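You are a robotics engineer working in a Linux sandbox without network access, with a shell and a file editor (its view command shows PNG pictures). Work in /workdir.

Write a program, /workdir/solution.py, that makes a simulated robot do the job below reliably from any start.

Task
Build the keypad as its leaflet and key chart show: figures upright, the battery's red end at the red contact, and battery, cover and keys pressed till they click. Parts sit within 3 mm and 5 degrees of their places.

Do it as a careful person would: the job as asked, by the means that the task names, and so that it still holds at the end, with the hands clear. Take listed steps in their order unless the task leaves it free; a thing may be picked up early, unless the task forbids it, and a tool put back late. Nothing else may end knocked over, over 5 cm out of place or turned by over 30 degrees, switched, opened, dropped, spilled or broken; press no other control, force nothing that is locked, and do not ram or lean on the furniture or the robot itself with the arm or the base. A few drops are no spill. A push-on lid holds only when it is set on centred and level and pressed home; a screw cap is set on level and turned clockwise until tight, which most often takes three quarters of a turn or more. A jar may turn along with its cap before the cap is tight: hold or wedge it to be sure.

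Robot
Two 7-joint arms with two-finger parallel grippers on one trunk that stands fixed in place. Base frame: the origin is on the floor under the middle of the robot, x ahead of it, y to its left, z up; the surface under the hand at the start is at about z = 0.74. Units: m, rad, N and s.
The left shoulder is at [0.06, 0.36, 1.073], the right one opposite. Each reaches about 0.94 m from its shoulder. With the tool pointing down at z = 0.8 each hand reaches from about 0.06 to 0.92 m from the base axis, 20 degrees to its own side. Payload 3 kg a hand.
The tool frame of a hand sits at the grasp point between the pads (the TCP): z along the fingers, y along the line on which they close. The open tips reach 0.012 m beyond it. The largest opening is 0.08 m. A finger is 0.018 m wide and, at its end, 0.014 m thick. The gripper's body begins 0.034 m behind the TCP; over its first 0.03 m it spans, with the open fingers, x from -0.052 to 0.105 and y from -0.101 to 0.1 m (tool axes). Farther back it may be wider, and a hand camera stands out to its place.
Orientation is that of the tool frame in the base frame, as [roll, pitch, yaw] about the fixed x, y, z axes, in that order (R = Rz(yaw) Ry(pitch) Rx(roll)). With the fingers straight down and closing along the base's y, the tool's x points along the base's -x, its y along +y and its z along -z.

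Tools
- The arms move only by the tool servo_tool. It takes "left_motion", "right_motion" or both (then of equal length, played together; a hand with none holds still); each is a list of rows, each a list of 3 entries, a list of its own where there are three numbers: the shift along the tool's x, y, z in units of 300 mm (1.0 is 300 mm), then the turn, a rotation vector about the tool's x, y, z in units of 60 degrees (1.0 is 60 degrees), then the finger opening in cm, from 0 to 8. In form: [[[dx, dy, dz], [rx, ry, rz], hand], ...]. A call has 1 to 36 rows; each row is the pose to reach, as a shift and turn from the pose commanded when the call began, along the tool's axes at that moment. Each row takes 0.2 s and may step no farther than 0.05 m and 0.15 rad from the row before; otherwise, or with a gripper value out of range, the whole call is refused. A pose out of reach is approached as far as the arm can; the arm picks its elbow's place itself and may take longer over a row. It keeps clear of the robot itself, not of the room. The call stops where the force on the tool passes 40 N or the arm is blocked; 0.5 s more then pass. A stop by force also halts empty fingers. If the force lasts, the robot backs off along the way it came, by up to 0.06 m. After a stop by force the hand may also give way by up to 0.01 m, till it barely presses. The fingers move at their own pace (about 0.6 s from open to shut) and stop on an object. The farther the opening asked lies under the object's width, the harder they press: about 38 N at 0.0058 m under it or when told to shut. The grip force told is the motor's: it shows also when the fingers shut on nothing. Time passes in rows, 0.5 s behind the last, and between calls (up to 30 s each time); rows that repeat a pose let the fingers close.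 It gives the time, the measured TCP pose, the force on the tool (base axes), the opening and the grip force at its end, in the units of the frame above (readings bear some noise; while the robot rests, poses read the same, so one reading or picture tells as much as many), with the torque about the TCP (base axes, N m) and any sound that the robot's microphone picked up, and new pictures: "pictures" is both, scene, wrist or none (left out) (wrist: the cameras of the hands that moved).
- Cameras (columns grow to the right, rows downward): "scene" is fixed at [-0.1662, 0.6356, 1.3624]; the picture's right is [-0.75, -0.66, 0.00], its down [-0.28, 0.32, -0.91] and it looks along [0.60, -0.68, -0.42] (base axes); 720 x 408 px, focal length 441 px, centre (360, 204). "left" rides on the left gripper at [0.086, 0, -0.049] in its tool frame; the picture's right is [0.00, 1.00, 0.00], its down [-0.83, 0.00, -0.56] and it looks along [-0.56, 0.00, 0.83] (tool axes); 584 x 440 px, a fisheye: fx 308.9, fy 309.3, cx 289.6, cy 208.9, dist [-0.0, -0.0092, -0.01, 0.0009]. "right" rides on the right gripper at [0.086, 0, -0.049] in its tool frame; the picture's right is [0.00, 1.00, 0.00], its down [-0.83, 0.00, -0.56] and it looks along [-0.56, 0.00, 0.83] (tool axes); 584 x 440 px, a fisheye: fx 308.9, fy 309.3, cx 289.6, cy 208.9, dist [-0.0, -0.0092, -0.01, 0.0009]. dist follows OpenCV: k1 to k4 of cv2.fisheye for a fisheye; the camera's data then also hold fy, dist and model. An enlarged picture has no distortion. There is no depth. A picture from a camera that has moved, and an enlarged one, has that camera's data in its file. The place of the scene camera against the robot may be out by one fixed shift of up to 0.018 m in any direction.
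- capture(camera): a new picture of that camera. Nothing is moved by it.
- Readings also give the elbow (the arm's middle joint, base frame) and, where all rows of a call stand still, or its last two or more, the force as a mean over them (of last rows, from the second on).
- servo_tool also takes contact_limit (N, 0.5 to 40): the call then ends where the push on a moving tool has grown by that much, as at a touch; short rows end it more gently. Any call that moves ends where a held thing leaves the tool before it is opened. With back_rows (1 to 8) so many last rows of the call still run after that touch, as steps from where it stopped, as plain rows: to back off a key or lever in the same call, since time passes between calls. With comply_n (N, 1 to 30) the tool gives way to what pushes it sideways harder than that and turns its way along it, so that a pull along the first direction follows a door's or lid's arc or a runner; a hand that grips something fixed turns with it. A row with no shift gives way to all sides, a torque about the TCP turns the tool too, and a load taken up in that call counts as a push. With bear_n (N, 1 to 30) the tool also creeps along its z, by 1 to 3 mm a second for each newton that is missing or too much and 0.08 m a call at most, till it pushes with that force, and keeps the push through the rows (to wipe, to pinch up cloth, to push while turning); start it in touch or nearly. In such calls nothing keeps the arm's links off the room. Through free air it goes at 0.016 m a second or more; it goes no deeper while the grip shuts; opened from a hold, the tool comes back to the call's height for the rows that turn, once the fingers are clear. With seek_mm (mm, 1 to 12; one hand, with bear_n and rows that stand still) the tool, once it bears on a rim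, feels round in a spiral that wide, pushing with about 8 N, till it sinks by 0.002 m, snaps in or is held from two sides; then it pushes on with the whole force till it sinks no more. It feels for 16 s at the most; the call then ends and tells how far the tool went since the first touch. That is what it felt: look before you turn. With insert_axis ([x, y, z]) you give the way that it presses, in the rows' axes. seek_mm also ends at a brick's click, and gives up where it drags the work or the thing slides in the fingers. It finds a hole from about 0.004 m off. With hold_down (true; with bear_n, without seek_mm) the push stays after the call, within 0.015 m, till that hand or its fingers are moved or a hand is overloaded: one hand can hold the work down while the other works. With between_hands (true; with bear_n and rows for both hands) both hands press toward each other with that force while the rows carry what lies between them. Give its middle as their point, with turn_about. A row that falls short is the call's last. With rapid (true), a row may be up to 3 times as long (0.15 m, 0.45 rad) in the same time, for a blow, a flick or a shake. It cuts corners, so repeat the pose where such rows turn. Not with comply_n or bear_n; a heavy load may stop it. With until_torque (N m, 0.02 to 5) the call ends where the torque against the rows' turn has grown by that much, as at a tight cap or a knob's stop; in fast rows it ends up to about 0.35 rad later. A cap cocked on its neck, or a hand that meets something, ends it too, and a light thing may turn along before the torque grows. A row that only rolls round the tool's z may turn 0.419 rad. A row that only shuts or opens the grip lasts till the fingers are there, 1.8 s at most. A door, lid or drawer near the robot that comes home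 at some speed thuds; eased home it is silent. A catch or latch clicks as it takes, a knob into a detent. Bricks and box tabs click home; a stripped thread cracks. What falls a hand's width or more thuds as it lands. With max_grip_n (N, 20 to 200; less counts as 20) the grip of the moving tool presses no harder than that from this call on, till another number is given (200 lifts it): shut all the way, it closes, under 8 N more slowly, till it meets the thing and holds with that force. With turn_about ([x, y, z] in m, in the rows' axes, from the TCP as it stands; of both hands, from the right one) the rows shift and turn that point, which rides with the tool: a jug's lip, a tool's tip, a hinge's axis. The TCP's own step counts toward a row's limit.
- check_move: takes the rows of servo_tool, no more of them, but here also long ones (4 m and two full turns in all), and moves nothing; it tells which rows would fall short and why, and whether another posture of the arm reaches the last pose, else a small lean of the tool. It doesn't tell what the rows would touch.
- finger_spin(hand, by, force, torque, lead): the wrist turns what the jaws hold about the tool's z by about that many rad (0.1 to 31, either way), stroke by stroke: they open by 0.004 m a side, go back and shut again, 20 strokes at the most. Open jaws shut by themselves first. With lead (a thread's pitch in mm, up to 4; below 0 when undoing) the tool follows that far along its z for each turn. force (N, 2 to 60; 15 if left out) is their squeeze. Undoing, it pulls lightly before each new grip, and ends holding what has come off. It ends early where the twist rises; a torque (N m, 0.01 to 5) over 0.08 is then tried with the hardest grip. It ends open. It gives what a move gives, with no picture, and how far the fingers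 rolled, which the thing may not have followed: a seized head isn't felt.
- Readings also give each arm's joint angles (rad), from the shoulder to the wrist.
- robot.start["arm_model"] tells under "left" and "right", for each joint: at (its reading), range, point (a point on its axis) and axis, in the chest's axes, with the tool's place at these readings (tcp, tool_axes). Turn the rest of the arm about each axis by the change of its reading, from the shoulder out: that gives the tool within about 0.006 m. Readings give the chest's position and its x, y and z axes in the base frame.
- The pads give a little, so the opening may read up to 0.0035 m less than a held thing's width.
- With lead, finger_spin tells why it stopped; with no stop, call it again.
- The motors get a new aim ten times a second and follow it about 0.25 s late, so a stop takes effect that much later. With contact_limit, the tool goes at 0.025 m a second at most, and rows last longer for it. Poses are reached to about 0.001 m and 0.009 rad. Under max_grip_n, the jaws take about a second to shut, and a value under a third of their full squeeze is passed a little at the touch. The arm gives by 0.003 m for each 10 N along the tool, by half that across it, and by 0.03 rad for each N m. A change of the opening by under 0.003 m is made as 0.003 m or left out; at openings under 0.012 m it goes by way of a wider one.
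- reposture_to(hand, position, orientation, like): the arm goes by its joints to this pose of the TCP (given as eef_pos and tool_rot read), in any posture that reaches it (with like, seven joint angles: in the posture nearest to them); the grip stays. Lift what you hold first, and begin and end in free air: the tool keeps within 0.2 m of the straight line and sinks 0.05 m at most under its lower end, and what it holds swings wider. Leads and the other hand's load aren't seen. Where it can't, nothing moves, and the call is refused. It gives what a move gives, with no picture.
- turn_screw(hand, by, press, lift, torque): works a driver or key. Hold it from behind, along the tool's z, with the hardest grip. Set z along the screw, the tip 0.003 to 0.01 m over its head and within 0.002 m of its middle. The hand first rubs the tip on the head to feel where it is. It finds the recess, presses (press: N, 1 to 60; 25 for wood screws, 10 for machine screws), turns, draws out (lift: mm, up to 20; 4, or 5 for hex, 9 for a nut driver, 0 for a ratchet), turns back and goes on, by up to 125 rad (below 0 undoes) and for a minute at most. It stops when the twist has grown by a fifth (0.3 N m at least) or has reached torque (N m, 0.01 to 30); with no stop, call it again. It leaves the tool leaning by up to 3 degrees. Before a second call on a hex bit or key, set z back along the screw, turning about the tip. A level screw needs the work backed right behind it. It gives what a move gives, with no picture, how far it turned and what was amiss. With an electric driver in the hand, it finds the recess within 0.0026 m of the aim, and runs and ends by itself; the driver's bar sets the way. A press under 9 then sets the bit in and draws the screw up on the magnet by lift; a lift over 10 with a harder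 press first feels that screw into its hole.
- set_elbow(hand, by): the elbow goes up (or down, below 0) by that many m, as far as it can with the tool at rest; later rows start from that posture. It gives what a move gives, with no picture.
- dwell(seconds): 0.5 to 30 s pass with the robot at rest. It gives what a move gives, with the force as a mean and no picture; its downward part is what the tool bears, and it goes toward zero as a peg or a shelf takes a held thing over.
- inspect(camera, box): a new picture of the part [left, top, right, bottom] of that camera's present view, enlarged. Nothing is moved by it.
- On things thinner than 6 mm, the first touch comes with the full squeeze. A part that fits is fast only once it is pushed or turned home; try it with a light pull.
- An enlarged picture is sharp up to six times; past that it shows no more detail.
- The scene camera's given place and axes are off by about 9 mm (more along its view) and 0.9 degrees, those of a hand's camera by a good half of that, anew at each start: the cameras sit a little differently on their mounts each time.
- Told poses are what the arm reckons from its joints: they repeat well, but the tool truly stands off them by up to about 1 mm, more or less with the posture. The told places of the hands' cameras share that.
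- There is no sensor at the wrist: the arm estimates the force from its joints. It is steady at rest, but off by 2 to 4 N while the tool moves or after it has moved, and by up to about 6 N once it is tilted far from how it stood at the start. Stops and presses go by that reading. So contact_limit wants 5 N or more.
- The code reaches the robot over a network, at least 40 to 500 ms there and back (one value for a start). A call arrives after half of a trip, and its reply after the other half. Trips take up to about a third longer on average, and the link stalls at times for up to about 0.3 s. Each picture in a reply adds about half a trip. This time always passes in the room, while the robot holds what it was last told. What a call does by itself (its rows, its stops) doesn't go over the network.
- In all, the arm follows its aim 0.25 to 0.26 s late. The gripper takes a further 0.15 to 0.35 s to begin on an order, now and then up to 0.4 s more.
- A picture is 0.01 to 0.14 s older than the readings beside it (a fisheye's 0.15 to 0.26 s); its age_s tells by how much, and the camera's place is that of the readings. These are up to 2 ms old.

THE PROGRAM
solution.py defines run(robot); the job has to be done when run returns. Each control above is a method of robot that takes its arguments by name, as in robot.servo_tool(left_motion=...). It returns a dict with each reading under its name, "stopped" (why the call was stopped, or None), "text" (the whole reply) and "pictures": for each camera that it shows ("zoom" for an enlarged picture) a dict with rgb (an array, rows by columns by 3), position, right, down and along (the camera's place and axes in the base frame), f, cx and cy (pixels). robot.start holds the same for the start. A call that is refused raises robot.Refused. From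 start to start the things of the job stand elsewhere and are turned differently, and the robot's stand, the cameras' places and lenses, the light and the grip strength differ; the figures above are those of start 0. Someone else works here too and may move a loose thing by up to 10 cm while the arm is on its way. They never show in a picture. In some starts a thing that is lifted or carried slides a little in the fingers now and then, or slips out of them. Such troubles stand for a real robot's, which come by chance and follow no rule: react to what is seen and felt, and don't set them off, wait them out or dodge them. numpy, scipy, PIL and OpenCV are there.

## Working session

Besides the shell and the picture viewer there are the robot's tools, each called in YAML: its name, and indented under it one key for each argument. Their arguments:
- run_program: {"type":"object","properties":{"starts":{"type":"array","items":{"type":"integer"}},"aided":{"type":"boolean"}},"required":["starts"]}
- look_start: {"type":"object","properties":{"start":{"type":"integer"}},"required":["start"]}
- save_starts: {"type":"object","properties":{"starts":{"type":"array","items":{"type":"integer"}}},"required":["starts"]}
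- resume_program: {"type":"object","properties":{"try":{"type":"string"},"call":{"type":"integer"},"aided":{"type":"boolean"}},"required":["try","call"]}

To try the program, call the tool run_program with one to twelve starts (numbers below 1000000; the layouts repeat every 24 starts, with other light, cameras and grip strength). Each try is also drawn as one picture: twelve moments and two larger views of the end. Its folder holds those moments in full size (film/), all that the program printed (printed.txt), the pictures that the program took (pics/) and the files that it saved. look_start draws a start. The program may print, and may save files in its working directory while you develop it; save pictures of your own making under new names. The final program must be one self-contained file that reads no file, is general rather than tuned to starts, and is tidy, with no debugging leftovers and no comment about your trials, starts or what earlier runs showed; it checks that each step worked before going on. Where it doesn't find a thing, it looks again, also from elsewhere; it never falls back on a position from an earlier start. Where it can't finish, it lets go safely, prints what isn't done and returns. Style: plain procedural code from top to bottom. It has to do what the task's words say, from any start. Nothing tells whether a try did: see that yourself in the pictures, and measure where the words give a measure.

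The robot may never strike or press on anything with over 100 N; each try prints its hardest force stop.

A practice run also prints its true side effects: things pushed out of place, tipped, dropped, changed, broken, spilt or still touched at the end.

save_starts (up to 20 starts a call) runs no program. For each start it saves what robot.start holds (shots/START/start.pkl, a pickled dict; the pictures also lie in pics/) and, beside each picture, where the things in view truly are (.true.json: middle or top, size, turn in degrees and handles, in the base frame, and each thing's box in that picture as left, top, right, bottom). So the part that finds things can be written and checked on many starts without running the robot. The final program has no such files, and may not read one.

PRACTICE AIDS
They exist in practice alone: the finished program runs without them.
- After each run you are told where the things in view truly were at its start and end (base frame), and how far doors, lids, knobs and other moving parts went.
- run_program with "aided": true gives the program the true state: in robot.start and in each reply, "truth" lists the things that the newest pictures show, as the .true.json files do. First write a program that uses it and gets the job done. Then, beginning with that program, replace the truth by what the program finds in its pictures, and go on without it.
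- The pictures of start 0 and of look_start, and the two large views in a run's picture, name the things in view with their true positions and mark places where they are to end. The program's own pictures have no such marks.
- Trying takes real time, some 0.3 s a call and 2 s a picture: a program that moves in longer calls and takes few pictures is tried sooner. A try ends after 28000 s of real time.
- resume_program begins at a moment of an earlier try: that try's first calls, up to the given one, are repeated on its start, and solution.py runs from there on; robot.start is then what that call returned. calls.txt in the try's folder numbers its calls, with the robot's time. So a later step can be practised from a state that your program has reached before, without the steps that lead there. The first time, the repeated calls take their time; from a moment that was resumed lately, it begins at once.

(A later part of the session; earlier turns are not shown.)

```bash
cd /workdir; cat src/p6_work.py; cat dev/hookbase.py dev/hooklog.py dev/mk.sh dev/ed.py
```

```text
# ------------------------------------------------------------------------------ handling the parts

AIM_FROM = dict(board=9, battery=14, cover=10, key=13)      # how high over its seat a part is lined up
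PRESS_ON = dict(battery=[(0, 0, 7)], cover=[(-7, 0, 20), (24, 0, 20), (-38, 0, 20)], key=[(0, 0, 7.4)])


def look_again(hand, name):
    """Measures a lying part from where the hand is, and makes sure that it is that part, that way round."""
    view = zoom(hand, outline(name, 9))
    if not measure(view, name, KNOWN):
        raise Trouble(f'{name} is not where it was')
    if name == 'battery':
        where[name] = levelled(where[name])
    if name in KEYS:
        figure, where[name] = read_figure([view], where[name])
        if figure not in (name, None):
            del where[name]
            raise Trouble(f'{figure} lies where {name} was')


def pick(name, hold):
    """Takes the part up. Tells False, with nothing touched, if it lies otherwise than the hold was planned for."""
    hand, planned = hold['hand'], where[name]
    jaws[hand] = hold['opening']
    park(OTHER[hand])
    travel(hand, hover(hand, planned @ hold['approach']))
    look_again(hand, name)
    if not near(planned, where[name], 3, 0.1):
        return False
    goal = where[name] @ hold['approach']
    settle(hand, hover(hand, goal))
    if feel(hand, goal, step=8):
        settle(hand, goal)
    if not near(tool(hand), goal, 2.5, 0.03):
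        raise Trouble(f'the fingers met something on their way to {name}')
    set_jaws(hand, 0)
    if not 9 < opening(hand) < hold['width'] + 4:
        set_jaws(hand, hold['opening'])
        raise Trouble(f'the fingers did not shut on {name}')
    held[hand] = name, hold['grip'] @ inv(goal) @ tool(hand)
    del where[name]
    lift(hand)
    return True


def let_go(hand, width):
    name = held[hand][0]
    where[name] = lying()[name]
    del held[hand]
    set_jaws(hand, width)
    lift(hand)


def put_down(hand, goal, width):
    """Sets the hand's load on the mat and measures it there."""
    name = held[hand][0]
    travel(hand, hover(hand, goal))
    feel(hand, goal, step=8)
    let_go(hand, width)
    where[name] = fallen(name, where[name])[0]
    if kind(name) == 'key':
        figure, pose = examine_key(where.pop(name)[:3, 3])
        if pose is None:
            raise Trouble(f'{name} is not where it was put down')
        where[figure or name] = pose


def set_aside(name):
    """Moves a part to where it is easier to take, turning it toward upright; or, if it is hemmed in, a neighbour."""
    apart = {other: norm(where[other][:2, 3] - where[name][:2, 3]) for other in where if other not in built}
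    for other, search in product(sorted(apart, key=apart.get)[:4], (PLAIN, AWKWARD)):
        if apart[other] > 130 or other in BIG and search is AWKWARD:
            continue
        plan = plan_aside(other, list(islice(holds(other, search=search), 150)))
        if plan:
            hold, goal = plan
            if pick(other, hold):
                put_down(hold['hand'], goal, hold['opening'])
            return
    raise Trouble(f'no way to grip {name}')


def bring_out(name):
    """Moves a key that the finished keypad would shut in. Tells True if there was no need."""
    if name not in where or at_its_turn(name, lambda key: next(holds(key), None)):
        return True
    set_aside(name)
    return False


def watch(eye, hand):
    """Measures the hand's load and what it is to sit on in one picture. Gives how far sideways it is from its seat."""
    name, grip = held[hand]
    base, form = SEATS[name][0], SHAPES[kind(name)]
    around = outline(base) if name in BIG else carry(seat(name), corners((-45, 45, -45, 45, -8, 0)))
    view = zoom(eye, np.vstack([outline(name), around]))
    slides = [shift(x, 0, z) @ turn(y=y) for x, z, y in product((0, -3, 3, -6, 6), (0, -3, 3, 6), (0, -0.2, 0.2, -0.4, 0.4))]
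    fits = []
    for steps, handicap in ((slides[:1], 0), (slides, 0.1)):
        if not fits or fits[0][0] < SURE[kind(name)] + 0.12:
            guesses = [tool(hand) @ shift(z=8) @ step @ shift(z=-8) @ inv(grip) for step in steps]
            pose, score = best_fit([view], form, guesses, IN_HAND * (1 if eye == hand else 8), [name], tool(hand), 12)
            fits.append((score - handicap, pose))
    score, pose = max(fits, key=lambda result: result[0])
    if score < SURE[kind(name)]:
        raise Trouble(f'{name} is not to be seen in the hand')
    held[hand] = name, inv(levelled(pose) if name == 'battery' else pose) @ tool(hand)
    if not measure(view, base, KNOWN):
        raise Trouble(f'the {base} is not where it was')
    points = corners(form['bounds']) * (1, 1, 0)
    return norm((carry(lying()[name], points) - carry(seat(name), points))[:, :2], axis=1).max()


def line_up(eye, hand, width):
    """Brings the hand's load just over its seat."""
    name = held[hand][0]
    for _ in range(6):
        error = watch(eye, hand)
        goal = shift(z=AIM_FROM[kind(name)]) @ seat(name) @ held[hand][1]
        if strain(hand, goal) == np.inf or room_at_seat(name, held[hand][1], width, relief(1, where)) < -0.5:
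            raise Trouble(f'{name} has slid too far in the fingers')
        if error < (1 if name in BIG else 0.6) and abs(goal - tool(hand))[2, 3] < 3:
            return
        if tool(hand)[2, 3] > goal[2, 3] + 3:
            settle(hand, at_height(goal, tool(hand)[2, 3]))
            if not feel(hand, goal):
                raise Trouble(f'{name} met something over its seat')
        settle(hand, goal)
    if error > 2:
        raise Trouble(f'{name} cannot be lined up')


def place(hand, width):
    """Lowers the hand's load onto its seat and lets go."""
    name, grip = held[hand]
    travel(hand, hover(hand, seat(name) @ grip))
    eye = hand
    if name in BIG:
        jaws[OTHER[hand]] = 80
        eye = look_from([OTHER[hand]], seat(name)[:3, 3], 300, SIDE[hand], names=list(lying()))
    for _ in range(3):
        line_up(eye, hand, width)
        room = room_at_seat(name, held[hand][1], width, relief(1, where))
        lowest = -6 if name == 'battery' else max(0.5, LET_GO[kind(name)] - max(0, room - 0.9))
        feel(hand, shift(z=lowest) @ seat(name) @ held[hand][1], 18 if name == 'battery' else 9, step=2)
        if lying()[name][2, 3] - seat(name)[2, 3] < LET_GO[kind(name)] + 1.3:
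            return let_go(hand, width + 5)
        move(hand, shift(z=AIM_FROM[kind(name)]) @ seat(name) @ held[hand][1], step=5)
    raise Trouble(f'{name} does not go onto its seat')


def look_at_seat(name, hand):
    """Measures a part that was let go over its seat, and what it sits on."""
    base = SEATS[name][0]
    if name in BIG:
        hand = look_from([hand], seat(name)[:3, 3], 240, 0, names=list(where))
    view = zoom(hand, outline(base) if name in BIG else carry(seat(name), corners((-40, 40, -40, 40, -8, 15))))
    guesses = [shift(z=z) @ seat(name) @ turn(*tilt) for z in (0, 3, 6, 9) for tilt in 0.1 * np.vstack([np.eye(3), -np.eye(3), [0] * 3])]
    where[name] = seat(name)
    if not ((name == 'cover' or measure(view, base, KNOWN)) and measure(view, name, LOOSE, guesses)):
        del where[name]
        raise Trouble(f'{name} is not to be seen on its seat')
    if name == 'battery':
        where[name] = levelled(where[name])
    if name in KEYS:
        where[name] = read_figure([view], where[name])[1]


def on_seat(name, height):
    """Whether a part lies square over its seat, no higher than this."""
    points = corners(SHAPES[kind(name)]['bounds']) * (1, 1, 0)
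    off = carry(where[name], points) - carry(seat(name), points)
    return norm(off[:, :2], axis=1).max() < 2.5 and off[:, 2].max() < height


def press(name, point, force):
    """Presses on a part with shut fingers. A key that clicks is home; anything else is looked at."""
    hand, pose = plan_press(name, point)
    jaws[hand], clicks = 0, link['clicks']
    park(OTHER[hand])
    travel(hand, hover(hand, pose))
    feel(hand, shift(z=-force - 5) @ pose, force, step=3)
    lift(hand)
    if name in KEYS and link['clicks'] > clicks:
        where[name] = seat(name)
    else:
        look_at_seat(name, hand)


def work_on(name, clicks):
    """Takes one step toward getting a part home, and tells whether it is. Clicks is the count heard before this part."""
    if name not in where:
        unread = [other for other in where if other not in PARTS + BIG]
        if not unread or name not in KEYS:
            raise Trouble(f'{name} has not been found')
        set_aside(unread[0])
        return False
    if not on_seat(name, LET_GO[kind(name)] + 1.5):
        hold = plan_direct(name)
        if hold is None:
            set_aside(name)
        if hold is None or not pick(name, hold):
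            return False
        place(hold['hand'], hold['width'])
        look_at_seat(name, hold['hand'])
    for force, point in zip((28 if name == 'cover' else 20, 32, 36), 3 * PRESS_ON.get(kind(name), [])):
        if link['clicks'] == clicks and on_seat(name, 9):
            press(name, point, force)
    if on_seat(name, 2.2 if link['clicks'] > clicks or name == 'board' else 0.8):
        built.append(name)
        where[name] = where[name] if name in BIG else seat(name)
    return name in built


def free_hands():
    """Puts down what the hands hold, and raises them."""
    call('dwell', seconds=1)
    for hand in HANDS:
        if hand in held and opening(hand) < 9:
            del held[hand]
        if hand in held:
            name, grip = held[hand]
            if OTHER[hand] not in held:
                park(OTHER[hand])
            plan = plan_aside(name, [dict(hand=hand, grip=grip, opening=opening(hand) + 8, cost=0)])
            put_down(hand, plan[1] if plan else shift(z=-150) @ tool(hand), opening(hand) + 8)
        lift(hand)


def begin(robot):
    start = robot.start
    link.update(robot=robot, readings=start, lens=start['pictures'], chest=1000 * np.array(start['chest position']),
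                clicks=0, surveys=0, calibrated=[], unsure=True)
    for hand in HANDS:
        picture = start['pictures'][hand]
        lens = shift(*1000 * np.array(picture['position']))
        lens[:3, :3] = Rotation.from_matrix(np.c_[picture['right'], picture['down'], picture['along']]).as_matrix()
        mount[hand], jaws[hand] = inv(tool(hand)) @ lens, 80
    bench.update(level=745, mat=(shift(z=745), np.zeros((1, 6))), rests=[], clutter=np.zeros(MAP[2:], np.float32))
    built.append('case')


def persist(rounds, step, *arguments):
    """Repeats a step until it tells that it is done. After any trouble the bench is looked over anew."""
    link['troubles'] = 0
    for _ in range(rounds):
        try:
            if link['unsure']:
                free_hands()
                take_stock()
                link['unsure'] = False
            if step(*arguments):
                return True
        except Trouble as trouble:
            print(f'Looking again: {trouble}.')
            link.update(unsure=True, troubles=link['troubles'] + 1)
    return False


def run(robot):
    begin(robot)
    for name in PARTS:
        for key in KEYS if name == 'cover' else ():
            persist(6, bring_out, key)
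        if not persist(14, work_on, name, link['clicks']) and name not in KEYS:
            break
    for step in (free_hands, free_hands, lambda: park('left'), lambda: park('right')):
        try:
            step()
        except Trouble as trouble:
            print(f'While clearing the hands: {trouble}.')
    missing = [name for name in PARTS if name not in built]
    print('Not fitted: ' + ', '.join(missing) if missing else 'The keypad is built.')


# ======== dev hook
import pickle, time
np.set_printoptions(precision=2, suppress=True, linewidth=200)
VIEWS = []
_zoom = zoom
def zoom(hand, points):
    v = _zoom(hand, points)
    VIEWS.append(v); v['n'] = len(VIEWS) - 1
    return v
def dump(name='views.pkl', **more):
    pickle.dump(dict(views=[{k: (x if k != 'blurred' else {}) for k, x in v.items() if k != 'colours'} for v in VIEWS], mount=mount, where=where, tint=tint, **more), open(name, 'wb'))
TN = {'circuit board':'board','battery cell':'battery','keypad cover':'cover','keypad case':'case'}
TN.update({w+' key cap':k for w,k in zip('zero one two three four five six seven eight nine clear total'.split(),'0123456789C=')})
def truth_pose(t):
    n = TN[t['name']]; c = 1000 * np.array(t['centre'])
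    if n in ('board', 'cover', 'case'): c[2] = 1000 * t['foot_top_z'][0]
    return shift(*c) @ turn(z=np.radians(t['yaw'] + 90))

import sys, traceback
T0 = time.time(); SPENT = {}; NCALL = [0]; TRUTH = {}; DEPTH = [0]
def log(*a): print(f"[{NCALL[0]:4d} {link['readings'].get('time_s', 0):6.0f}s]" + ' ' * DEPTH[0], *a)
_call = call
def call(control, **k):
    t = time.time(); r = _call(control, **k); NCALL[0] += 1; SPENT[control] = SPENT.get(control, 0) + time.time() - t
    for t in r.get('truth') or []:
        if t['name'] in TN: TRUTH[TN[t['name']]] = (t, NCALL[0])
    heard = [l for l in r['text'].splitlines() if l.startswith('heard')]
    if r.get('stopped') or heard: log('  *', control, (r.get('stopped') or '')[:75], heard, {h: (tool(h)[:3, 3].round(1).tolist(), round(opening(h), 1)) for h in HANDS if h + '_motion' in k})
    return r
def terr(name, pose):
    if name not in TRUTH or NCALL[0] - TRUTH[name][1] > 1: return ''
    t = TRUTH[name][0]; P = truth_pose(t); o = offset(P, pose)
    return f"err {o[:3].round(1)} {np.degrees(o[3:]).round(1)} tilt {t['tilt']}"
def short(x):
    if isinstance(x, np.ndarray): return f"<{x[:3, 3].round(1)} {np.degrees(turn_of(x)).round(0)}>" if x.shape == (4, 4) else str(x.round(1)) if x.size < 7 else 'arr'
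    if isinstance(x, dict): return f"view{x['n']}" if 'rgb' in x else str({k: short(v) for k, v in x.items() if k != 'approach'}).replace("'", '')
    if isinstance(x, (list, tuple)): return '(' + ', '.join(short(v) for v in x[:4]) + ')'
    if isinstance(x, (float, np.floating)): return f'{x:.2f}'
    return str(x)
def traced(fname, after=None, before=True):
    f = globals()[fname]
    def g(*a, **k):
        if before: log(fname, short(a))
        DEPTH[0] += 1
        try: r = f(*a, **k)
        finally: DEPTH[0] -= 1
        if after: log('=', fname, '' if before else short(a), short(r), after(r, *a))
        return r
    globals()[fname] = g
SC = [0]
_best_fit = best_fit
def best_fit(views, *a, **k):
    r = _best_fit(views, *a, **k); SC.append(round(float(r[1]), 2)); views[0].setdefault('fits', []).append((a[3], r[0], r[1])); return r
def scores():
    s = SC[1:]; del SC[1:]; return f'sc {s} v{len(VIEWS) - 1}'
for n in ('take_stock', 'pick', 'put_down', 'set_aside', 'place', 'press', 'calibrate'): traced(n)
traced('examine_key', lambda r, *a: scores() + ' ' + (terr(r[0], r[1]) if r[0] else ''), False)
traced('examine_battery', lambda r, *a: scores() + ' ' + (terr('battery', r) if r is not None else ''), False)
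traced('locate_big', lambda r, n: short(where[n]) + scores() + terr(n, where[n]), False)
traced('look_again', lambda r, h, n: short(where[n]) + scores() + terr(n, where[n]), False)
traced('watch', lambda r, e, h: str(offset(seat(held[h][0]), lying()[held[h][0]]) * [1, 1, 1, 57.3, 57.3, 57.3]) + scores() + terr(held[h][0], lying()[held[h][0]]), False)
traced('look_at_seat', lambda r, n, h: str(offset(seat(n), where[n]) * [1, 1, 1, 57.3, 57.3, 57.3]) + scores() + terr(n, where[n]), False)
_watch = watch
GRIP0 = {}
_place = place
def place(hand, width):
    GRIP0[hand] = held[hand][1]; return _place(hand, width)
def watch(e, h):
    n = held[h][0]
    try: return _watch(e, h)
    finally:
        if n in TRUTH and NCALL[0] - TRUTH[n][1] <= 1:
            t = TRUTH[n][0]; a = (inv(tool(h)) @ truth_pose(t))[:3, 3] - inv(GRIP0[h])[:3, 3]
            VIEWS[-1].update(truth=t, grip0=GRIP0[h], holder=h, holder_tool=tool(h))
            if norm(a) > 2.2 or t['tilt'] > 3: log('   SLID', n, a, 'tilt', t['tilt'], 'open', round(opening(h), 1), 'seen', inv(held[h][1])[:3, 3] - inv(GRIP0[h])[:3, 3])
_persist = persist
class Stop(BaseException): pass
TROUBLES = [0]
_Tinit = Trouble.__init__
def _init(self, *a):
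    _Tinit(self, *a); TROUBLES[0] += 1; log('!!', *a, scores())
Trouble.__init__ = _init
_free = free_hands
def free_hands():
    if TROUBLES[0] > MAXT: raise Stop()
    _free()
_run = run
def run(robot):
    import io, contextlib
    buf = io.StringIO()
    try:
        with contextlib.redirect_stdout(buf): _run(robot)
    except Stop: print('stopped by hook')
    except Exception: print(traceback.format_exc()[-1500:])
    finally:
        open('log.txt', 'w').write(buf.getvalue()); dump(bench=bench, built=built)
        print('\n'.join(l[:170] for l in buf.getvalue().splitlines() if '!!' in l or not l.startswith('[') and not l.startswith('Looking'))[-1200:])
        print('built', len(built), 'real', round(time.time() - T0), 'views', len(VIEWS), {k: round(v) for k, v in SPENT.items()}, 'cpu', round(time.process_time()))
#!/bin/bash
cd /workdir; cat src/p*.py dev/hookbase.py dev/hooklog.py > solution.py; echo "MAXT = ${1:-2}" >> solution.py; python3 -c "import ast;ast.parse(open('solution.py').read())" && echo ok
def sub(path, old, new):
    path = '/workdir/src/' + {1:'p1_shapes',2:'p2_arm',3:'p3_eye',4:'p4_survey',5:'p5_plan',6:'p6_work'}[path] + '.py'
    s = open(path).read()
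    assert s.count(old) == 1, (path, old, s.count(old))
    open(path, 'w').write(s.replace(old, new))
def block(path, start, end, new):
    path = '/workdir/src/' + {1:'p1_shapes',2:'p2_arm',3:'p3_eye',4:'p4_survey',5:'p5_plan',6:'p6_work'}[path] + '.py'
    s = open(path).read()
    a = s.index(start); b = s.index(end, a + 1) if end else len(s)
    open(path, 'w').write(s[:a] + new + s[b:])
```

```bash
cd /workdir; cat src/p4_survey.py
```

```text
# ---------------------------------------------------------------------------- finding the parts

# Colours relative to the mat's: log green, log red over green, log blue over green.
COLOURS = dict(mat=(-0.1, 0, 0), board=(-0.15, -0.57, -0.35), slate=(-0.5, 0.23, 0.19), cream=(0.45, 0.3, 0),
               white=(0.45, 0.29, 0.095), pink=(0, 0.68, 0.16), mint=(0.4, -0.13, -0.06), red=(-0.55, 1.25, 0),
               tan=(0.1, 0.8, -0.55), blue=(-0.1, -0.35, 0.7))
CELL = 2
GRID = np.dstack(np.meshgrid(MAP[0] + np.arange(0, MAP[2], CELL), MAP[1] + np.arange(0, MAP[3], CELL), indexing='ij'))


def tones(view):
    logs = np.log(cv2.GaussianBlur(view['rgb'].astype(np.float32), (0, 0), 1) + 2)
    return np.dstack([logs[..., 1], logs[..., 0] - logs[..., 1], logs[..., 2] - logs[..., 1]])


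def coloured(view, *colours):
    """The pixels that are of one of these colours."""
    if 'colours' not in view:
        relative = (tones(view) - tint[view['hand']]).astype(np.float32)
        view['colours'] = np.argmin([norm((relative - tone) * (0.2, 1, 1), axis=2) for tone in COLOURS.values()], axis=0)
    return np.isin(view['colours'], [list(COLOURS).index(colour) for colour in colours])


def covered(view, things):
    """The pixels that these things take up."""
    mask, blend = np.zeros(view['rgb'].shape[:2], np.uint8), np.linspace(0, 0.5, 6)[:, None, None, None]
    for pose, boxes in things:
        for box in boxes:
            ends = carry(inv(camera(view)) @ pose, corners(box))
            points = (ends * blend + ends[:, None] * (1 - blend)).reshape(-1, 3)
            if points[:, 2].max() > 10:
                cv2.fillConvexPoly(mask, cv2.convexHull(np.int32(pixels(view, points[points[:, 2] > 10]))), 1)
    return cv2.dilate(mask, disc(3)) > 0


def flatten(view, image, z):
    """An image of the view laid out on the plan at this height; zero where the view does not reach."""
    lens = np.float32(inv(camera(view)) @ shift(z=z))
    places = np.float32(pixels(view, np.float32(GRID) @ lens[:3, :2].T + lens[:3, 3]))
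    return cv2.remap(np.float32(image), places, None, cv2.INTER_LINEAR)


def share(views, masks, z):
    """For each cell of the plan, the share of the views onto it in which it lies in the mask."""
    hits = sum(flatten(view, mask & view['open'], z) for view, mask in zip(views, masks))
    return hits / np.maximum(sum(flatten(view, view['open'], z) for view in views), 2)


def leave_out(views, names):
    """Marks in each view what neither the hands nor these parts take up."""
    for view in views:
        view['open'] = ~covered(view, view['hands'] + [(where[name], SHAPES[kind(name)]['boxes']) for name in names])


def survey(swing):
    """Wide views of the bench from both hands."""
    views = []
    for hand in HANDS:
        jaws[hand], target = 80, np.array([740, 200 * SIDE[hand], bench['level']])
        for yaw in (1.3, 0, -1.5, -2.8):
            look_from([hand], target, 420, (yaw + swing) * SIDE[hand])
            views.append(zoom(hand, carry(shift(*target), corners((-400, 400, -400, 400, 0, 0)))))
        if hand not in tint:
            learn_camera(hand, views[-4:])
    return views


def learn_camera(hand, views):
    """A first measure of the camera's mount, from the fingers, and the mat's colour as this camera shows it."""
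    guesses = [shift(*step) for step in product((0, -5, 5, -10, 10, -15, 15), repeat=3)]
    still = [dict(view, tool=np.eye(4), hands=[(shift(z=-500), np.zeros((1, 6)))]) for view in views]
    pose, _ = best_fit(still, finger_shape(views[0]['opening']), guesses, np.repeat([20, 0.002], 3), list(where))
    mount[hand] = inv(pose) @ mount[hand]
    middle = (abs(GRID - (720, 0)) < (150, 250)).all(axis=2)
    samples = np.vstack([flatten(view, tones(view), bench['level'])[middle] for view in views])
    samples = samples[samples[:, 0] > 2]
    tone = np.median(samples[samples[:, 1] < np.median(samples[:, 1])], axis=0)
    for _ in range(3):
        tone = np.median(samples[norm((samples - tone)[:, 1:], axis=1) < 0.08], axis=0)
    tint[hand] = tone


def rough_pose(views, name):
    """Where a big part is, as the best rectangle of its colours. Its ends may be mixed up."""
    colours, rest, face = dict(case=(['cream', 'white'], 0, 22), board=(['board'], 10, 2), cover=(['slate'], 0, 9))[name]
    if name in built[1:]:
        colours, rest = colours + ['cream', 'white', 'pink', 'mint'], SEATS[name][1][2, 3]
    plan = share(views, [coloured(view, *colours) for view in views], bench['level'] + rest + face)
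    plan = cv2.resize(plan, None, fx=0.5, fy=0.5, interpolation=cv2.INTER_AREA)
    around, yaws, scores = 2 * CELL * np.dstack(np.mgrid[-30:31, -30:31]), np.arange(-18, 18) * PI / 36, []
    for yaw in yaws:
        outside = (abs(around @ turn(z=yaw)[:2, :2]) - SHAPES[name]['bounds'][1:4:2]).max(axis=2)
        inner, rim = outside < 0, (outside > 4) & (outside < 20)
        scores.append(cv2.filter2D(plan, -1, inner / inner.sum() - rim / rim.sum()))
    k, i, j = np.unravel_index(np.argmax(scores), np.shape(scores))
    return shift(*GRID[2 * i, 2 * j] + 1, bench['level'] + rest) @ turn(z=yaws[k])


def map_bench(views):
    """Outlines the mat, and gives heights to all that is not a known part: the leaning cards behind, the heaps beside."""
    level = bench['level']
    leave_out(views, where)
    labels, _ = ndimage.label(share(views, [coloured(view, 'mat') for view in views], level) > 0.6)
    sizes = np.bincount(labels.ravel())
    middle, size, angle = cv2.minAreaRect(np.float32(GRID[(labels > 0) & (sizes[labels] > 1000)]))
    pose = shift(*middle, level) @ turn(z=np.radians(angle))
    bench['mat'] = pose, np.array([[-size[0] / 2, size[0] / 2, -size[1] / 2, size[1] / 2, -1, 0]])
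    on_mat = (abs((GRID - middle) @ pose[:2, :2]) < np.array(size) / 2).all(axis=2)
    x, outside = GRID[..., 0], CELL * ndimage.distance_transform_edt(~on_mat)
    front, behind = x < x[on_mat].min(), x > x[on_mat].max() - 10
    other = np.where(on_mat, share(views, [~coloured(view, 'mat') for view in views], level + 1) - 0.1,
                     share(views, [~coloured(view, 'cream', 'mat') for view in views], level - 2)) * ~front
    wide = cv2.morphologyEx(np.uint8((other > 0.45) | behind), cv2.MORPH_OPEN, disc(32 / CELL))
    foot = np.percentile(x[wide.argmax(axis=0), 0][on_mat.any(axis=0)], 30)
    beside = (cv2.dilate(np.maximum.accumulate(wide), disc(25 / CELL)) > 0) & (outside > 9)
    depth = CELL * ndimage.distance_transform_edt(beside)
    heights = np.select([beside, ndimage.binary_opening(other > 0.7, np.ones((2, 2)))],
                        [np.clip(35 + 0.8 * depth, 42, 110), 4], -level)
    heights = np.where(x > foot - 4, np.maximum(heights, np.minimum(10 + 1.8 * (x - foot), 300)), heights)
    bench['clutter'] = np.kron(level + heights, np.ones((CELL, CELL))).astype(np.float32)
    bench['zone'] = (heights < 10) & (outside < 120) & ~front


def peaks(plan, least):
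    """The places of a plan's key-sized blots, the clearest first."""
    plan = cv2.GaussianBlur(plan, (0, 0), 5 / CELL) - cv2.GaussianBlur(plan, (0, 0), 14 / CELL)
    tops = (plan > least) & (plan == cv2.dilate(plan, disc(8 / CELL))) & bench['zone']
    return list(GRID[tops][np.argsort(-plan[tops])])


def find_spots(views):
    """Where keys may lie, by their colours on the mat and by their shading beside it, and where the battery's red end may."""
    leave_out(views, [name for name in where if name in built or name in BIG])
    pose, box = bench['mat']
    masks = []
    for view in views:
        shade, light = np.uint8(40 * tones(view)[..., 0]), coloured(view, 'cream', 'white')
        beside = (cv2.erode(np.uint8(light), disc(3)) > 0) & ~covered(view, [(pose, box + (-2, 2, -2, 2, -9, 0))])
        marked = np.uint8(beside & (cv2.absdiff(shade, cv2.medianBlur(shade, 31)) > 3))
        masks.append(coloured(view, 'pink', 'mint') | light & covered(view, [(pose, box + (8, -8, 8, -8, 0, 0))])
                     | (cv2.morphologyEx(marked, cv2.MORPH_CLOSE, disc(5)) > 0))
    return (peaks(share(views, masks, bench['level'] + 8), 0.12),
            peaks(share(views, [coloured(view, 'red') for view in views], bench['level'] + 6), 0.1))


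def read_figure(views, pose):
    """The figure on a key, the key's pose by it, and how well it matches."""
    x, y = 0.65 * np.mgrid[11.5:-12:-1, 11.5:-12:-1]
    best = (0, None, pose)
    for view, flip in product(views, [np.eye(4), turn(x=PI), turn(y=PI), turn(z=PI)]):
        if unit(carry(inv(pose @ flip), camera(view)[:3, 3]))[2] < 0.3:
            continue
        places = pixels(view, carry(inv(camera(view)) @ pose @ flip, np.dstack([x, y, 7.37 + 0 * x])))
        face = sample(blurred(view, 1), places).mean(axis=2)
        ink = cv2.GaussianBlur(cv2.morphologyEx(face, cv2.MORPH_BLACKHAT, disc(3)), (0, 0), 0.6)
        for name, dots in FIGURES.items():
            figure = np.unpackbits(np.frombuffer(bytes.fromhex(dots), np.uint8)).reshape(24, 16)
            figure = cv2.GaussianBlur(np.pad(np.float32(figure), ((0, 0), (4, 4))), (0, 0), 0.7)
            match = unit(ink.ravel() - ink.mean()) @ unit(figure.ravel() - figure.mean())
            best = max(best, (match, name, pose @ flip), key=lambda option: option[0])
    return best[1:] if best[0] > 0.78 else (None, pose)


def close_view(spot, size, yaw, hands=HANDS):
    hand = look_from(hands, spot, 165, yaw, names=['?'])
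    return zoom(hand, carry(shift(*spot), corners((-size, size, -size, size, 0, 0))))


def examine_key(spot):
    """Measures and reads a key near a spot: in one view if it stands upright on the mat, else from all round."""
    form, yaws = SHAPES['key'], np.arange(8) * PI / 8
    views = [close_view(spot, 28, None)]
    pose, _ = best_fit(views, form, scattered(shift(*spot), 4, yaws), KNOWN, ['?'])
    pose, score = best_fit(views, form, [pose], LOOSE, ['?'], reach=7)
    name, pose = read_figure(views, pose)
    if name and score > 0.7 and pose[2, 2] > 0.995 and abs(pose[2, 3] - 7.4 - bench['level']) < 2:
        return name, pose
    sides = [np.eye(4), turn(x=PI / 2), turn(y=PI / 2)]
    guesses = [guess for side in sides for guess in scattered(shift(*spot) @ side, 6, yaws, 2)]
    pose, score = best_fit(views, form, guesses, LOOSE, ['?'])
    if score < 0.4:
        return None, None
    eye, yaw = camera(views[0])[:3, 3], posture(views[0]['hand'], views[0]['tool'])[0]
    places = [eye + (pose[:3, 3] - eye) * (z - eye[2]) / (pose[2, 3] - eye[2]) for z in spot[2] + np.array([-7, -2, 3])]
    attitudes = [turn(z=yaw) @ side for side in sides for yaw in yaws]
    attitudes += [turn(*vector) for vector in Rotation.random(120, random_state=0).as_rotvec()]
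    for swing in (2.1, -2.1, 1, -1, 3.1):
        views.append(close_view(pose[:3, 3], 28, yaw + swing, [views[0]['hand']]))
        if len(views) > 2:
            guesses = [shift(*place) @ attitude for place in places for attitude in attitudes] if len(views) < 4 else [pose]
            pose, score = best_fit(views, form, guesses, LOOSE, ['?'])
            name, pose = read_figure(views, pose)
            if name or score < 0.4:
                break
    if not name and pose[2, 2] > 0:
        pose = pose @ turn(x=PI)
    return (name, pose) if score > SURE['key'] else (None, None)


def levelled(pose):
    """The battery's pose, rolled so that its x is level."""
    across = unit(np.cross(pose[:3, 1], (0, 0, 1)))
    return np.vstack([np.c_[across, pose[:3, 1], np.cross(across, pose[:3, 1]), pose[:3, 3]], (0, 0, 0, 1)])


def red_end_shows(views, pose):
    """Whether the battery is red at the end where this pose has it red, and not at the other."""
    ends = np.dstack(np.broadcast_arrays(0, np.array([[-20, -16, -12], [12, 16, 20]]), 0))
    red = sum(sample(np.float32(coloured(view, 'red')), pixels(view, carry(inv(camera(view)) @ pose, ends))).mean(axis=1)
              for view in views)
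    return red[0] - red[1] > 0.3


def examine_battery(spot):
    """Measures the battery from two sides of its red end."""
    views = [close_view(spot, 55, None)]
    views.append(close_view(spot, 55, posture(views[0]['hand'], views[0]['tool'])[0] + 1.4, [views[0]['hand']]))
    guesses = [shift(*spot) @ turn(z=yaw) @ shift(z=z) @ turn(x=tilt) @ shift(y=16)
               for yaw in np.arange(32) * PI / 16 for z, tilt in ((0, 0), (-8, 0), (-8, 0.2), (3, -0.2))]
    pose, score = best_fit(views, SHAPES['battery'], guesses, LOOSE, ['battery'])
    return levelled(pose) if score > SURE['battery'] and red_end_shows(views, pose) else None


def locate_big(name):
    """Measures a big part from close by, whichever way round it lies."""
    hand = look_from(HANDS, where[name][:3, 3], 240, 0, names=list(where))
    if not measure(zoom(hand, outline(name, 15)), name, LOOSE, scattered(where[name], 5, (0, PI), 2)):
        raise Trouble(f'the {name} is not to be seen')


def note_level():
    """Takes the mat's height from the parts that stand on it."""
    bench['level'] = np.median([bottom(name, pose) for name, pose in where.items() if name not in built[1:]])


def take_stock():
    """Looks over the whole bench and brings all poses up to date."""
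    link['surveys'] += 1
    views = survey(0.35 * ((link['surveys'] % 3) - 1))
    big = [name for name in built if name in BIG][-1:] + [name for name in BIG if name not in built]
    for k, name in enumerate(big):
        leave_out(views, big[:k])
        pose = rough_pose(views, name)
        if name not in where or not any(near(where[name], pose @ turn(z=yaw), 12, 0.15) for yaw in (0, PI)):
            note_pose(name, pose)
    map_bench(views)
    for hand in HANDS:
        if hand not in link['calibrated']:
            calibrate(hand, max(big[1:], key=lambda name: SIDE[hand] * where[name][1, 3]))
    for name in big:
        locate_big(name)
    note_level()
    if 'board' in big[1:] and not bench['rests']:
        bench['rests'] = [(where['board'], np.array([(-75, 75, -44, 44, -1, 0)]))]
    map_bench(views)
    keys, reds = find_spots(views)
    for name in [name for name in where if name not in built and name not in BIG]:
        mark, spots = carry(where[name], (0, -16 * (name == 'battery'), 0))[:2], reds if name == 'battery' else keys
        if not any(norm(spot - mark) < 6 for spot in spots):
            del where[name]
    for spot in reds[:4]:
        if 'battery' not in where and (pose := examine_battery(np.r_[spot, bench['level'] + 7])) is not None:
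            where['battery'] = pose
    for spot in keys[:24]:
        known = [pose[:2, 3] for name, pose in where.items() if kind(name) == 'key']
        if len(known) < len(KEYS) and all(norm(spot - place) > 14 for place in known + reds[:1]):
            name, pose = examine_key(np.r_[spot, bench['level'] + 7.4])
            if pose is not None and all(norm(pose[:2, 3] - place) > 10 for place in known):
                where[name if name and name not in built else f'unread key at {spot}'] = pose
    note_level()
    map_bench(views)
```

```bash
cd /workdir; for s in 2 20; do echo == $s; ls runs/022_start$s; cut -c1-260 runs/022_start$s/log.txt | grep -v examine_key | tail -45; done
```

```text
== 2
calls.txt
film
film.png
log.txt
pics
printed.txt
solution.py
views.pkl
[  20     46s]  calibrate (left, board)
[  33     83s]  calibrate (right, cover)
[  47    116s]  = locate_big (case) None <[ 739.9 -144.7  749.7] [ 0. -0. -0.]>sc [0.68, 0.85, 0.78, 0.82, 0.83, 0.81, 0.73, 0.83, 0.82, 0.87, 0.71, 0.81, 0.93] v18err [-0.1  0.3  0.7] [ 0. -0. -0.] tilt 0
[  49    119s]  = locate_big (board) None <[816.   25.1 759. ] [-0.  0. -0.]>sc [0.75] v19err [-0.   0.1 -0. ] [-0.1  0.1 -0.1] tilt 0
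[  51    123s]  = locate_big (cover) None <[ 829.  -329.6  749.5] [  0.  -0. -44.]>sc [0.87] v20err [-0.   0.4  0.5] [ 0.1 -0.3 -0.4] tilt 0
[  55    132s]  = examine_battery ([578.  18. 762.]) <[590.    5.1 756.2] [  -0.    0. -131.]> sc [0.72] v22 err [0.  0.1 0.2] [ 0.2  0.3 -0.4] tilt 0
[ 143    430s] set_aside (board)
[ 143    430s]  pick (board, {hand: left, grip: <[53.8  0.  25.2] [-168.    0.  -65.]>, width: 53.80, opening: 63.80, cost: 0.92})
[ 147    452s]   = look_again (left, board) None <[815.8  24.5 759.4] [0. 1. 0.]>sc [0.72] v59err [-0.2 -0.5  0.4] [0.1 0.5 0.1] tilt 0
[ 156    546s]  put_down (left, <[668.  103.5 776.9] [-102. -102.  -40.]>, 63.80)
[ 160    557s] pick (board, {hand: right, grip: <[56.8  0.  22.4] [  -0. -180.   -0.]>, width: 53.80, opening: 63.80, cost: 0.20})
[ 163    568s]  = look_again (right, board) None <[668.5  51.1 749. ] [-0. -0. 90.]>sc [0.78] v60err [ 0.5  0.1 -0. ] [ 0.1 -0.5  0.3] tilt 0
[ 169    579s] place (right, 53.80)
[ 171    588s]  !! the left hand did not get where it was sent sc [] v60
Looking again: the left hand did not get where it was sent.
[ 173    594s] put_down (right, <[668.2 107.  772.1] [ 127. -127.    0.]>, 61.50)
[ 177    605s] take_stock ()
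[ 198    659s]  = locate_big (case) None <[ 739.8 -144.7  749.7] [ 0. -0. -0.]>sc [0.89] v69err [-0.2  0.3  0.7] [ 0.1 -0.  -0.1] tilt 0
[ 200    663s]  = locate_big (board) None <[668.7  50.1 748.8] [-0.  0. 90.]>sc [0.72] v70err [-0.3  0.1 -0.2] [-0.1 -0.  -0.4] tilt 0
[ 202    667s]  = locate_big (cover) None <[ 829.2 -329.9  749.4] [  0.  -0. -44.]>sc [0.87] v71err [0.2 0.1 0.4] [-0.1 -0.2 -0.4] tilt 0
[ 202    667s] pick (board, {hand: right, grip: <[56.8  0.  22.4] [ -0. 180.   0.]>, width: 53.80, opening: 63.80, cost: 0.40})
[ 204    674s]  = look_again (right, board) None <[668.8  50.3 749. ] [-0. -0. 90.]>sc [0.77] v72err [-0.2  0.3 -0. ] [ 0.  -0.4 -0.3] tilt 0
[ 211    687s] place (right, 53.80)
[ 213    695s]  !! the left hand did not get where it was sent sc [] v72
Looking again: the left hand did not get where it was sent.
[ 215    701s] put_down (right, <[668.3 106.8 772.7] [ 127. -127.    0.]>, 61.50)
[ 219    712s] take_stock ()
[ 241    772s]  = locate_big (case) None <[ 739.7 -144.9  749.5] [-0.  0. -0.]>sc [0.9] v81err [-0.3  0.1  0.5] [-0.   0.  -0.1] tilt 0
[ 243    775s]  = locate_big (board) None <[668.9  49.8 748.6] [-0. -0. 90.]>sc [0.74] v82err [-0.1 -0.2 -0.4] [-0.2 -0.2  0.1] tilt 0
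[ 245    780s]  = locate_big (cover) None <[ 829.3 -329.7  749.5] [  0.  -0. -44.]>sc [0.86] v83err [0.3 0.3 0.5] [ 0.1 -0.4 -0.3] tilt 0
[ 245    780s] pick (board, {hand: right, grip: <[56.8 -0.  22.4] [  0. 180.   0.]>, width: 53.80, opening: 63.80, cost: -0.03})
[ 247    787s]  = look_again (right, board) None <[668.6  49.7 748.8] [-0. -0. 90.]>sc [0.79] v84err [-0.4 -0.3 -0.2] [ 0.1 -0.4  0. ] tilt 0
[ 254    799s] place (right, 53.80)
[ 256    816s]  !! the left hand did not get where it was sent sc [] v84
Looking again: the left hand did not get where it was sent.
[ 258    822s] put_down (right, <[667.3 106.6 772.7] [-127.  127.   -0.]>, 61.50)
[ 262    834s] take_stock ()
[ 284    892s]  = locate_big (case) None <[ 739.8 -145.   749.6] [-0.  0. -0.]>sc [0.92] v93err [-0.2 -0.   0.6] [-0.1  0.  -0.1] tilt 0
[ 286    896s]  = locate_big (board) None <[667.9  50.  748.9] [-0. -0. 90.]>sc [0.7] v94err [-0.1  1.  -0.1] [-0.2 -0.2 -0.5] tilt 0
[ 288    900s]  = locate_big (cover) None <[ 829.1 -329.6  749.4] [  0.  -0. -44.]>sc [0.87] v95err [0.1 0.4 0.4] [ 0.1 -0.4 -0.4] tilt 0
[ 288    900s] pick (board, {hand: right, grip: <[56.8  0.  22.4] [  0. 180.   0.]>, width: 53.80, opening: 63.80, cost: 0.40})
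[ 290    907s]  = look_again (right, board) None <[667.5  49.7 749.1] [-0. -0. 90.]>sc [0.77] v96err [-0.5  0.7  0.1] [ 0.  -0.4 -0.6] tilt 0
[ 299    922s] place (right, 53.80)
[ 301    930s]  !! the left hand did not get where it was sent sc [] v96
Looking again: the left hand did not get where it was sent.
== 20
calls.txt
film
film.png
log.txt
pics
printed.txt
solution.py
views.pkl
[   1      2s] take_stock ()
[  20     51s]  calibrate (left, board)
[  33     90s]  calibrate (right, cover)
[  47    128s]  = locate_big (case) None <[ 739.7 -144.6  749.4] [ 0. -0.  0.]>sc [0.82, 0.79, 0.77, 0.84, 0.84, 0.81, 0.74, 0.71, 0.84, 0.82, 0.86, 0.82, 0.92] v18err [-0.3  0.4  0.4] [ 0. -0.  0.] tilt 0
[  49    131s]  = locate_big (board) None <[816.   25.2 758.6] [-0.  0.  0.]>sc [0.73] v19err [-0.   0.2 -0.4] [-0.1  0.   0. ] tilt 0
[  51    136s]  = locate_big (cover) None <[ 793.1 -360.6  749.3] [ 0.  0. 90.]>sc [0.81] v20err [0.1 0.4 0.3] [0.1 0.2 0.1] tilt 0
[  55    145s]  = examine_battery ([ 856. -100.  762.]) <[864.9 -85.9 756.1] [  0.  -0. -25.]> sc [0.63] v22 err [-0.1  0.1  0.1] [ 0.  -0.   0.1] tilt 0
[ 137    447s]     * servo_tool stopped in row 11 (left hand): the arm was blocked (forearm on something ou [] {'left': ([574.7, 198.7, 844.2], 20.4)}
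[ 137    447s]   !! the left hand did not get where it was sent sc [0.59, 0.6, 0.88] v57
Looking again: the left hand did not get where it was sent.
[ 138    449s] take_stock ()
[ 159    598s]  = locate_big (case) None <[ 739.9 -144.7  749.7] [-0. -0. -0.]>sc [0.88] v66err [-0.1  0.3  0.7] [-0.  -0.  -0.1] tilt 0
[ 161    602s]  = locate_big (board) None <[816.3  25.3 758.8] [-0. -0.  0.]>sc [0.72] v67err [ 0.3  0.3 -0.2] [-0.  -0.1  0. ] tilt 0
[ 163    607s]  = locate_big (cover) None <[ 792.8 -360.7  749.5] [ 0. -0. 90.]>sc [0.79] v68err [-0.2  0.3  0.5] [0.3 0.  0.2] tilt 0
[ 174    644s] set_aside (board)
[ 174    644s]  pick (board, {hand: left, grip: <[53.9  0.  25.2] [-168.    0.  -65.]>, width: 53.80, opening: 63.80, cost: 0.50})
[ 178    660s]   = look_again (left, board) None <[816.3  25.  759.3] [0. 0. 0.]>sc [0.71] v74err [0.3 0.  0.3] [0.  0.4 0.1] tilt 0
[ 187    677s]  put_down (left, <[641.3   3.7 777.3] [  70. -122.   28.]>, 63.80)
[ 193    698s] pick (board, {hand: right, grip: <[56.8 -0.  22.4] [-180.    0.    0.]>, width: 53.80, opening: 60.80, cost: 1.07})
[ 196    708s]  = look_again (right, board) None <[667.   49.6 748.6] [   0.    0. -120.]>sc [0.62] v75err [ 0.  -0.4 -0.4] [ 0.4  0.1 -0.2] tilt 0
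[ 201    719s] place (right, 53.80)
[ 203    729s]  !! the left hand did not get where it was sent sc [] v75
Looking again: the left hand did not get where it was sent.
[ 205    735s] put_down (right, <[639.6   1.3 772.4] [-90. 156.   0.]>, 61.60)
[ 209    748s] take_stock ()
[ 231    811s]  = locate_big (case) None <[ 740.1 -144.9  749.5] [ 0. -0. -0.]>sc [0.9] v84err [0.1 0.1 0.5] [ 0.1 -0.1 -0.1] tilt 0
[ 233    815s]  = locate_big (board) None <[668.4  50.6 749.1] [   0.    0. -120.]>sc [0.7] v85err [-0.6  0.6  0.1] [ 0.  -0.  -0.1] tilt 0
[ 235    820s]  = locate_big (cover) None <[ 792.9 -360.8  749.4] [ 0. -0. 90.]>sc [0.78] v86err [-0.1  0.2  0.4] [ 0.2 -0.1  0.2] tilt 0
[ 235    820s] pick (board, {hand: right, grip: <[56.8  0.  22.4] [-180.   -0.   -0.]>, width: 53.80, opening: 63.80, cost: -0.06})
[ 237    827s]  = look_again (right, board) None <[668.4  50.6 748.5] [   0.    0. -120.]>sc [0.6] v87err [-0.6  0.6 -0.5] [ 0.4  0.  -0.1] tilt 0
[ 246    844s] place (right, 53.80)
[ 248    854s]  !! the left hand did not get where it was sent sc [] v87
Looking again: the left hand did not get where it was sent.
[ 250    870s] put_down (right, <[638.8   0.6 772.7] [  90. -156.   -0.]>, 61.60)
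[ 254    883s] take_stock ()
[ 264    913s]    * servo_tool stopped in row 21 (left hand): the arm was blocked; the commanded pose is n [] {'left': ([507.1, 386.3, 1064.9], 79.9)}
[ 264    913s]  !! the left hand did not get where it was sent sc [] v91
Looking again: the left hand did not get where it was sent.
```

```bash
cd /workdir; cut -c1-240 runs/022_start6/log.txt | grep -v "= examine_key" | tail -50; for s in 1 3 4 5 17; do ls runs/022_start$s; done; free -g
```

```text
[ 270    783s]  = look_again (left, 8) None <[617.7 156.7 757.4] [  0.  -0. -79.]>sc [0.98] v79err [ 0.7 -0.3  1.4] [-0.  -0.4  0.1] tilt 0
[ 279    799s] place (left, 18.00)
[ 281    803s]  = watch (left, left) 1.04 [-0.5  -0.81 24.39 -0.02  0.66 -0.42]sc [0.78, 0.67] v80err [-0.5  0.8  0.2] [-0.2  0.7 -0.2] tilt 0
[ 287    810s]  = watch (left, left) 0.13 [-0.1  -0.04 12.37  0.02 -0.    0.11]sc [0.74, 0.69] v81err [0.1 0.4 1.2] [-0.1  0.1 -0.7] tilt 1
[ 291    815s] = look_at_seat (8, left) None [ 0.24 -0.28  1.28  0.37 -0.19 -0.21]sc [0.7, 0.89] v82err [ 0.2  0.3 -0.4] [ 0.2 -0.1 -0. ] tilt 0
[ 291    815s] press (8, (0, 0, 7.40), 20)
[ 293    821s]    * servo_tool stopped in row 9 (left hand): the force on the tool changed by as much as w ['heard: snap'] {'left': ([814.5, 155.9, 817.6], 0.0)}
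[ 294    823s] pick (9, {hand: left, grip: <[-0.1  0.  14.3] [  0. 179.   0.]>, width: 20.00, opening: 27.00, cost: 0.75})
[ 296    827s]  = look_again (left, 9) None <[704.2  57.8 757. ] [   1.    0. -169.]>sc [0.93] v83err [ 0.2 -0.2  1. ] [ 0.1 -0.5  0.3] tilt 0
[ 305    842s] place (left, 20.00)
[ 308    850s]  = watch (left, left) 1.36 [ 0.15  1.32 25.08  0.05 -0.72 -0.18]sc [0.73, 0.76] v84err [-0.3  0.2 -0.3] [-0.  -0.7  0.9] tilt 3
[ 314    857s]  = watch (left, left) 0.33 [ 0.27  0.12 13.65  0.09 -0.6   0.15]sc [0.83, 0.79] v85err [-1.2  0.1  0.3] [-0.  -0.6  0.2] tilt 2
[ 318    862s] = look_at_seat (9, left) None [-0.91  0.33  2.26  0.68 -0.84 -0.52]sc [0.73, 0.95] v86err [-1.2  0.3  0.9] [ 0.5 -0.8  0.5] tilt 0
[ 318    862s] press (9, (0, 0, 7.40), 20)
[ 320    868s]    * servo_tool stopped in row 10 (left hand): the force on the tool changed by as much as  ['heard: snap'] {'left': ([812.4, 127.5, 817.1], 0.0)}
[ 321    870s] pick (4, {hand: left, grip: <[-0.1  0.  14.3] [ -0. 180.   0.]>, width: 20.00, opening: 30.00, cost: 0.19})
[ 323    875s]  = look_again (left, 4) None <[720.9 -59.3 756.7] [   0.    1. -106.]>sc [0.99] v87err [-0.1  0.7  0.7] [0.5 0.1 0.1] tilt 0
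[ 330    888s] place (left, 20.00)
[ 332    893s]  = watch (left, left) 1.75 [-1.38  0.9  24.77 -0.28  0.3   0.42]sc [0.87, 0.84] v88err [-0.8 -0.5 -0.3] [-0.1  0.5  0.5] tilt 1
[ 339    902s]  = watch (left, left) 0.43 [-0.23  0.24 13.2   0.04  0.95  0.42]sc [0.91, 0.81] v89err [-0.8 -0.5  0. ] [0.1 1.1 0.5] tilt 0
[ 343    908s] = look_at_seat (4, left) None [-0.8   0.02  1.7  -0.07 -1.02 -1.22]sc [0.76, 0.96] v90err [-1.2 -0.5  0.7] [-0.  -0.8 -0.1] tilt 0
[ 343    908s] press (4, (0, 0, 7.40), 20)
[ 345    914s]    * servo_tool stopped in row 9 (left hand): the force on the tool changed by as much as w ['heard: snap'] {'left': ([782.7, 181.6, 817.1], 0.0)}
[ 346    915s] pick (5, {hand: left, grip: <[ 0.1 -0.  14.3] [180.   0.  -1.]>, width: 20.00, opening: 30.00, cost: 0.01})
[ 348    918s]  = look_again (left, 5) None <[664.3 270.1 756.5] [   0.    0. -180.]>sc [0.99] v91err [-0.7 -0.9  0.5] [ 0.1 -0.3  0.3] tilt 0
[ 357    934s] place (left, 20.00)
[ 360    942s]  = watch (left, left) 1.03 [-0.99 -0.24 25.55 -0.18 -0.79  0.04]sc [0.73, 0.73] v92err [ 0.3 -0.5  0.2] [ 0.  -0.6  0. ] tilt 0
[ 368    952s]  = watch (left, left) 0.67 [ 0.55 -0.35 13.    0.06 -0.11  0.06]sc [0.79, 0.68] v93err [ 0.8 -0.5  1. ] [0.2 0.1 0.1] tilt 1
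[ 372    956s]  = watch (left, left) 0.73 [ 0.54 -0.35 13.3   0.   -0.13 -0.38]sc [0.81, 0.7] v94err [0.8 0.5 0.2] [ 0.2  0.1 -0.4] tilt 1
[ 376    960s]  = watch (left, left) 0.70 [ 0.19  0.65 13.16 -0.34  0.61 -0.08]sc [0.83, 0.68] v95err [ 0.3 -0.4  0.8] [-0.2  0.8 -0.1] tilt 1
[ 378    962s]  = watch (left, left) 0.13 [-0.06  0.11 13.13  0.33 -0.22  0.02]sc [0.76, 0.66] v96err [0.  0.1 0.8] [ 0.5  0.  -0. ] tilt 1
[ 382    967s] = look_at_seat (5, left) None [ 7.5  -1.66  7.87  0.02 -3.87 -0.  ]sc [0.68, 0.64] v97err [ 7.6 -1.7  6.5] [ 0.3 -3.7 -1. ] tilt 0
[ 382    967s] pick (5, {hand: left, grip: <[ 0.4 -0.  15.5] [ -0. 175.   0.]>, width: 20.00, opening: 30.00, cost: 0.16})
[ 385    976s]  = look_again (left, 5) None <[788.8 154.1 807.9] [ 1. -2.  1.]>sc [0.62, 0.62] v98err [ 5.8 -0.9  8.9] [ 0.6 -2.2 -0.4] tilt 0
[ 385    976s] pick (5, {hand: left, grip: <[-0.1 -0.  15.5] [ -0. 174.   0.]>, width: 20.00, opening: 30.00, cost: 0.17})
[ 387    978s]  = look_again (left, 5) None <[786.9 154.1 809.1] [ 0. -1.  0.]>sc [0.67] v99err [ 3.9 -0.9 10.1] [ 0.5 -1.4 -0.7] tilt 0
[ 395    990s]  !! the fingers did not shut on 5 sc [] v99
Looking again: the fingers did not shut on 5.
[ 397    994s] take_stock ()
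[ 418   1050s]  = locate_big (cover) None <[789.9 154.8 779.6] [ 0. -0.  0.]>sc [0.68] v108err [-0.1 -0.2  0.6] [ 0.  -0.1  0.1] tilt 0
[ 475   1314s] !! 5 has not been found sc [] v132
Looking again: 5 has not been found.
[ 476   1325s] take_stock ()
[ 499   1397s]  = locate_big (cover) None <[789.5 154.3 779.7] [-0.  0.  0.]>sc [0.63] v141err [-0.5 -0.7  0.7] [-0.   0.   0.1] tilt 0
[ 552   1578s] !! 5 has not been found sc [] v163
Looking again: 5 has not been found.
[ 553   1582s] take_stock ()
[ 575   1639s]  = locate_big (cover) None <[789.2 154.1 779.4] [ 0.  0. -0.]>sc [0.64] v172err [-0.8 -0.9  0.4] [ 0.1  0.1 -0. ] tilt 0
[ 636   1838s] !! 5 has not been found sc [] v197
Looking again: 5 has not been found.
pics
printed.txt
solution.py
pics
printed.txt
solution.py
pics
printed.txt
solution.py
calls.txt
film
film.png
pics
printed.txt
solution.py
calls.txt
film
film.png
pics
printed.txt
solution.py
               total        used        free      shared  buff/cache   available
Mem:               3           0           3           0           0           3
Swap:              0           0           0
```

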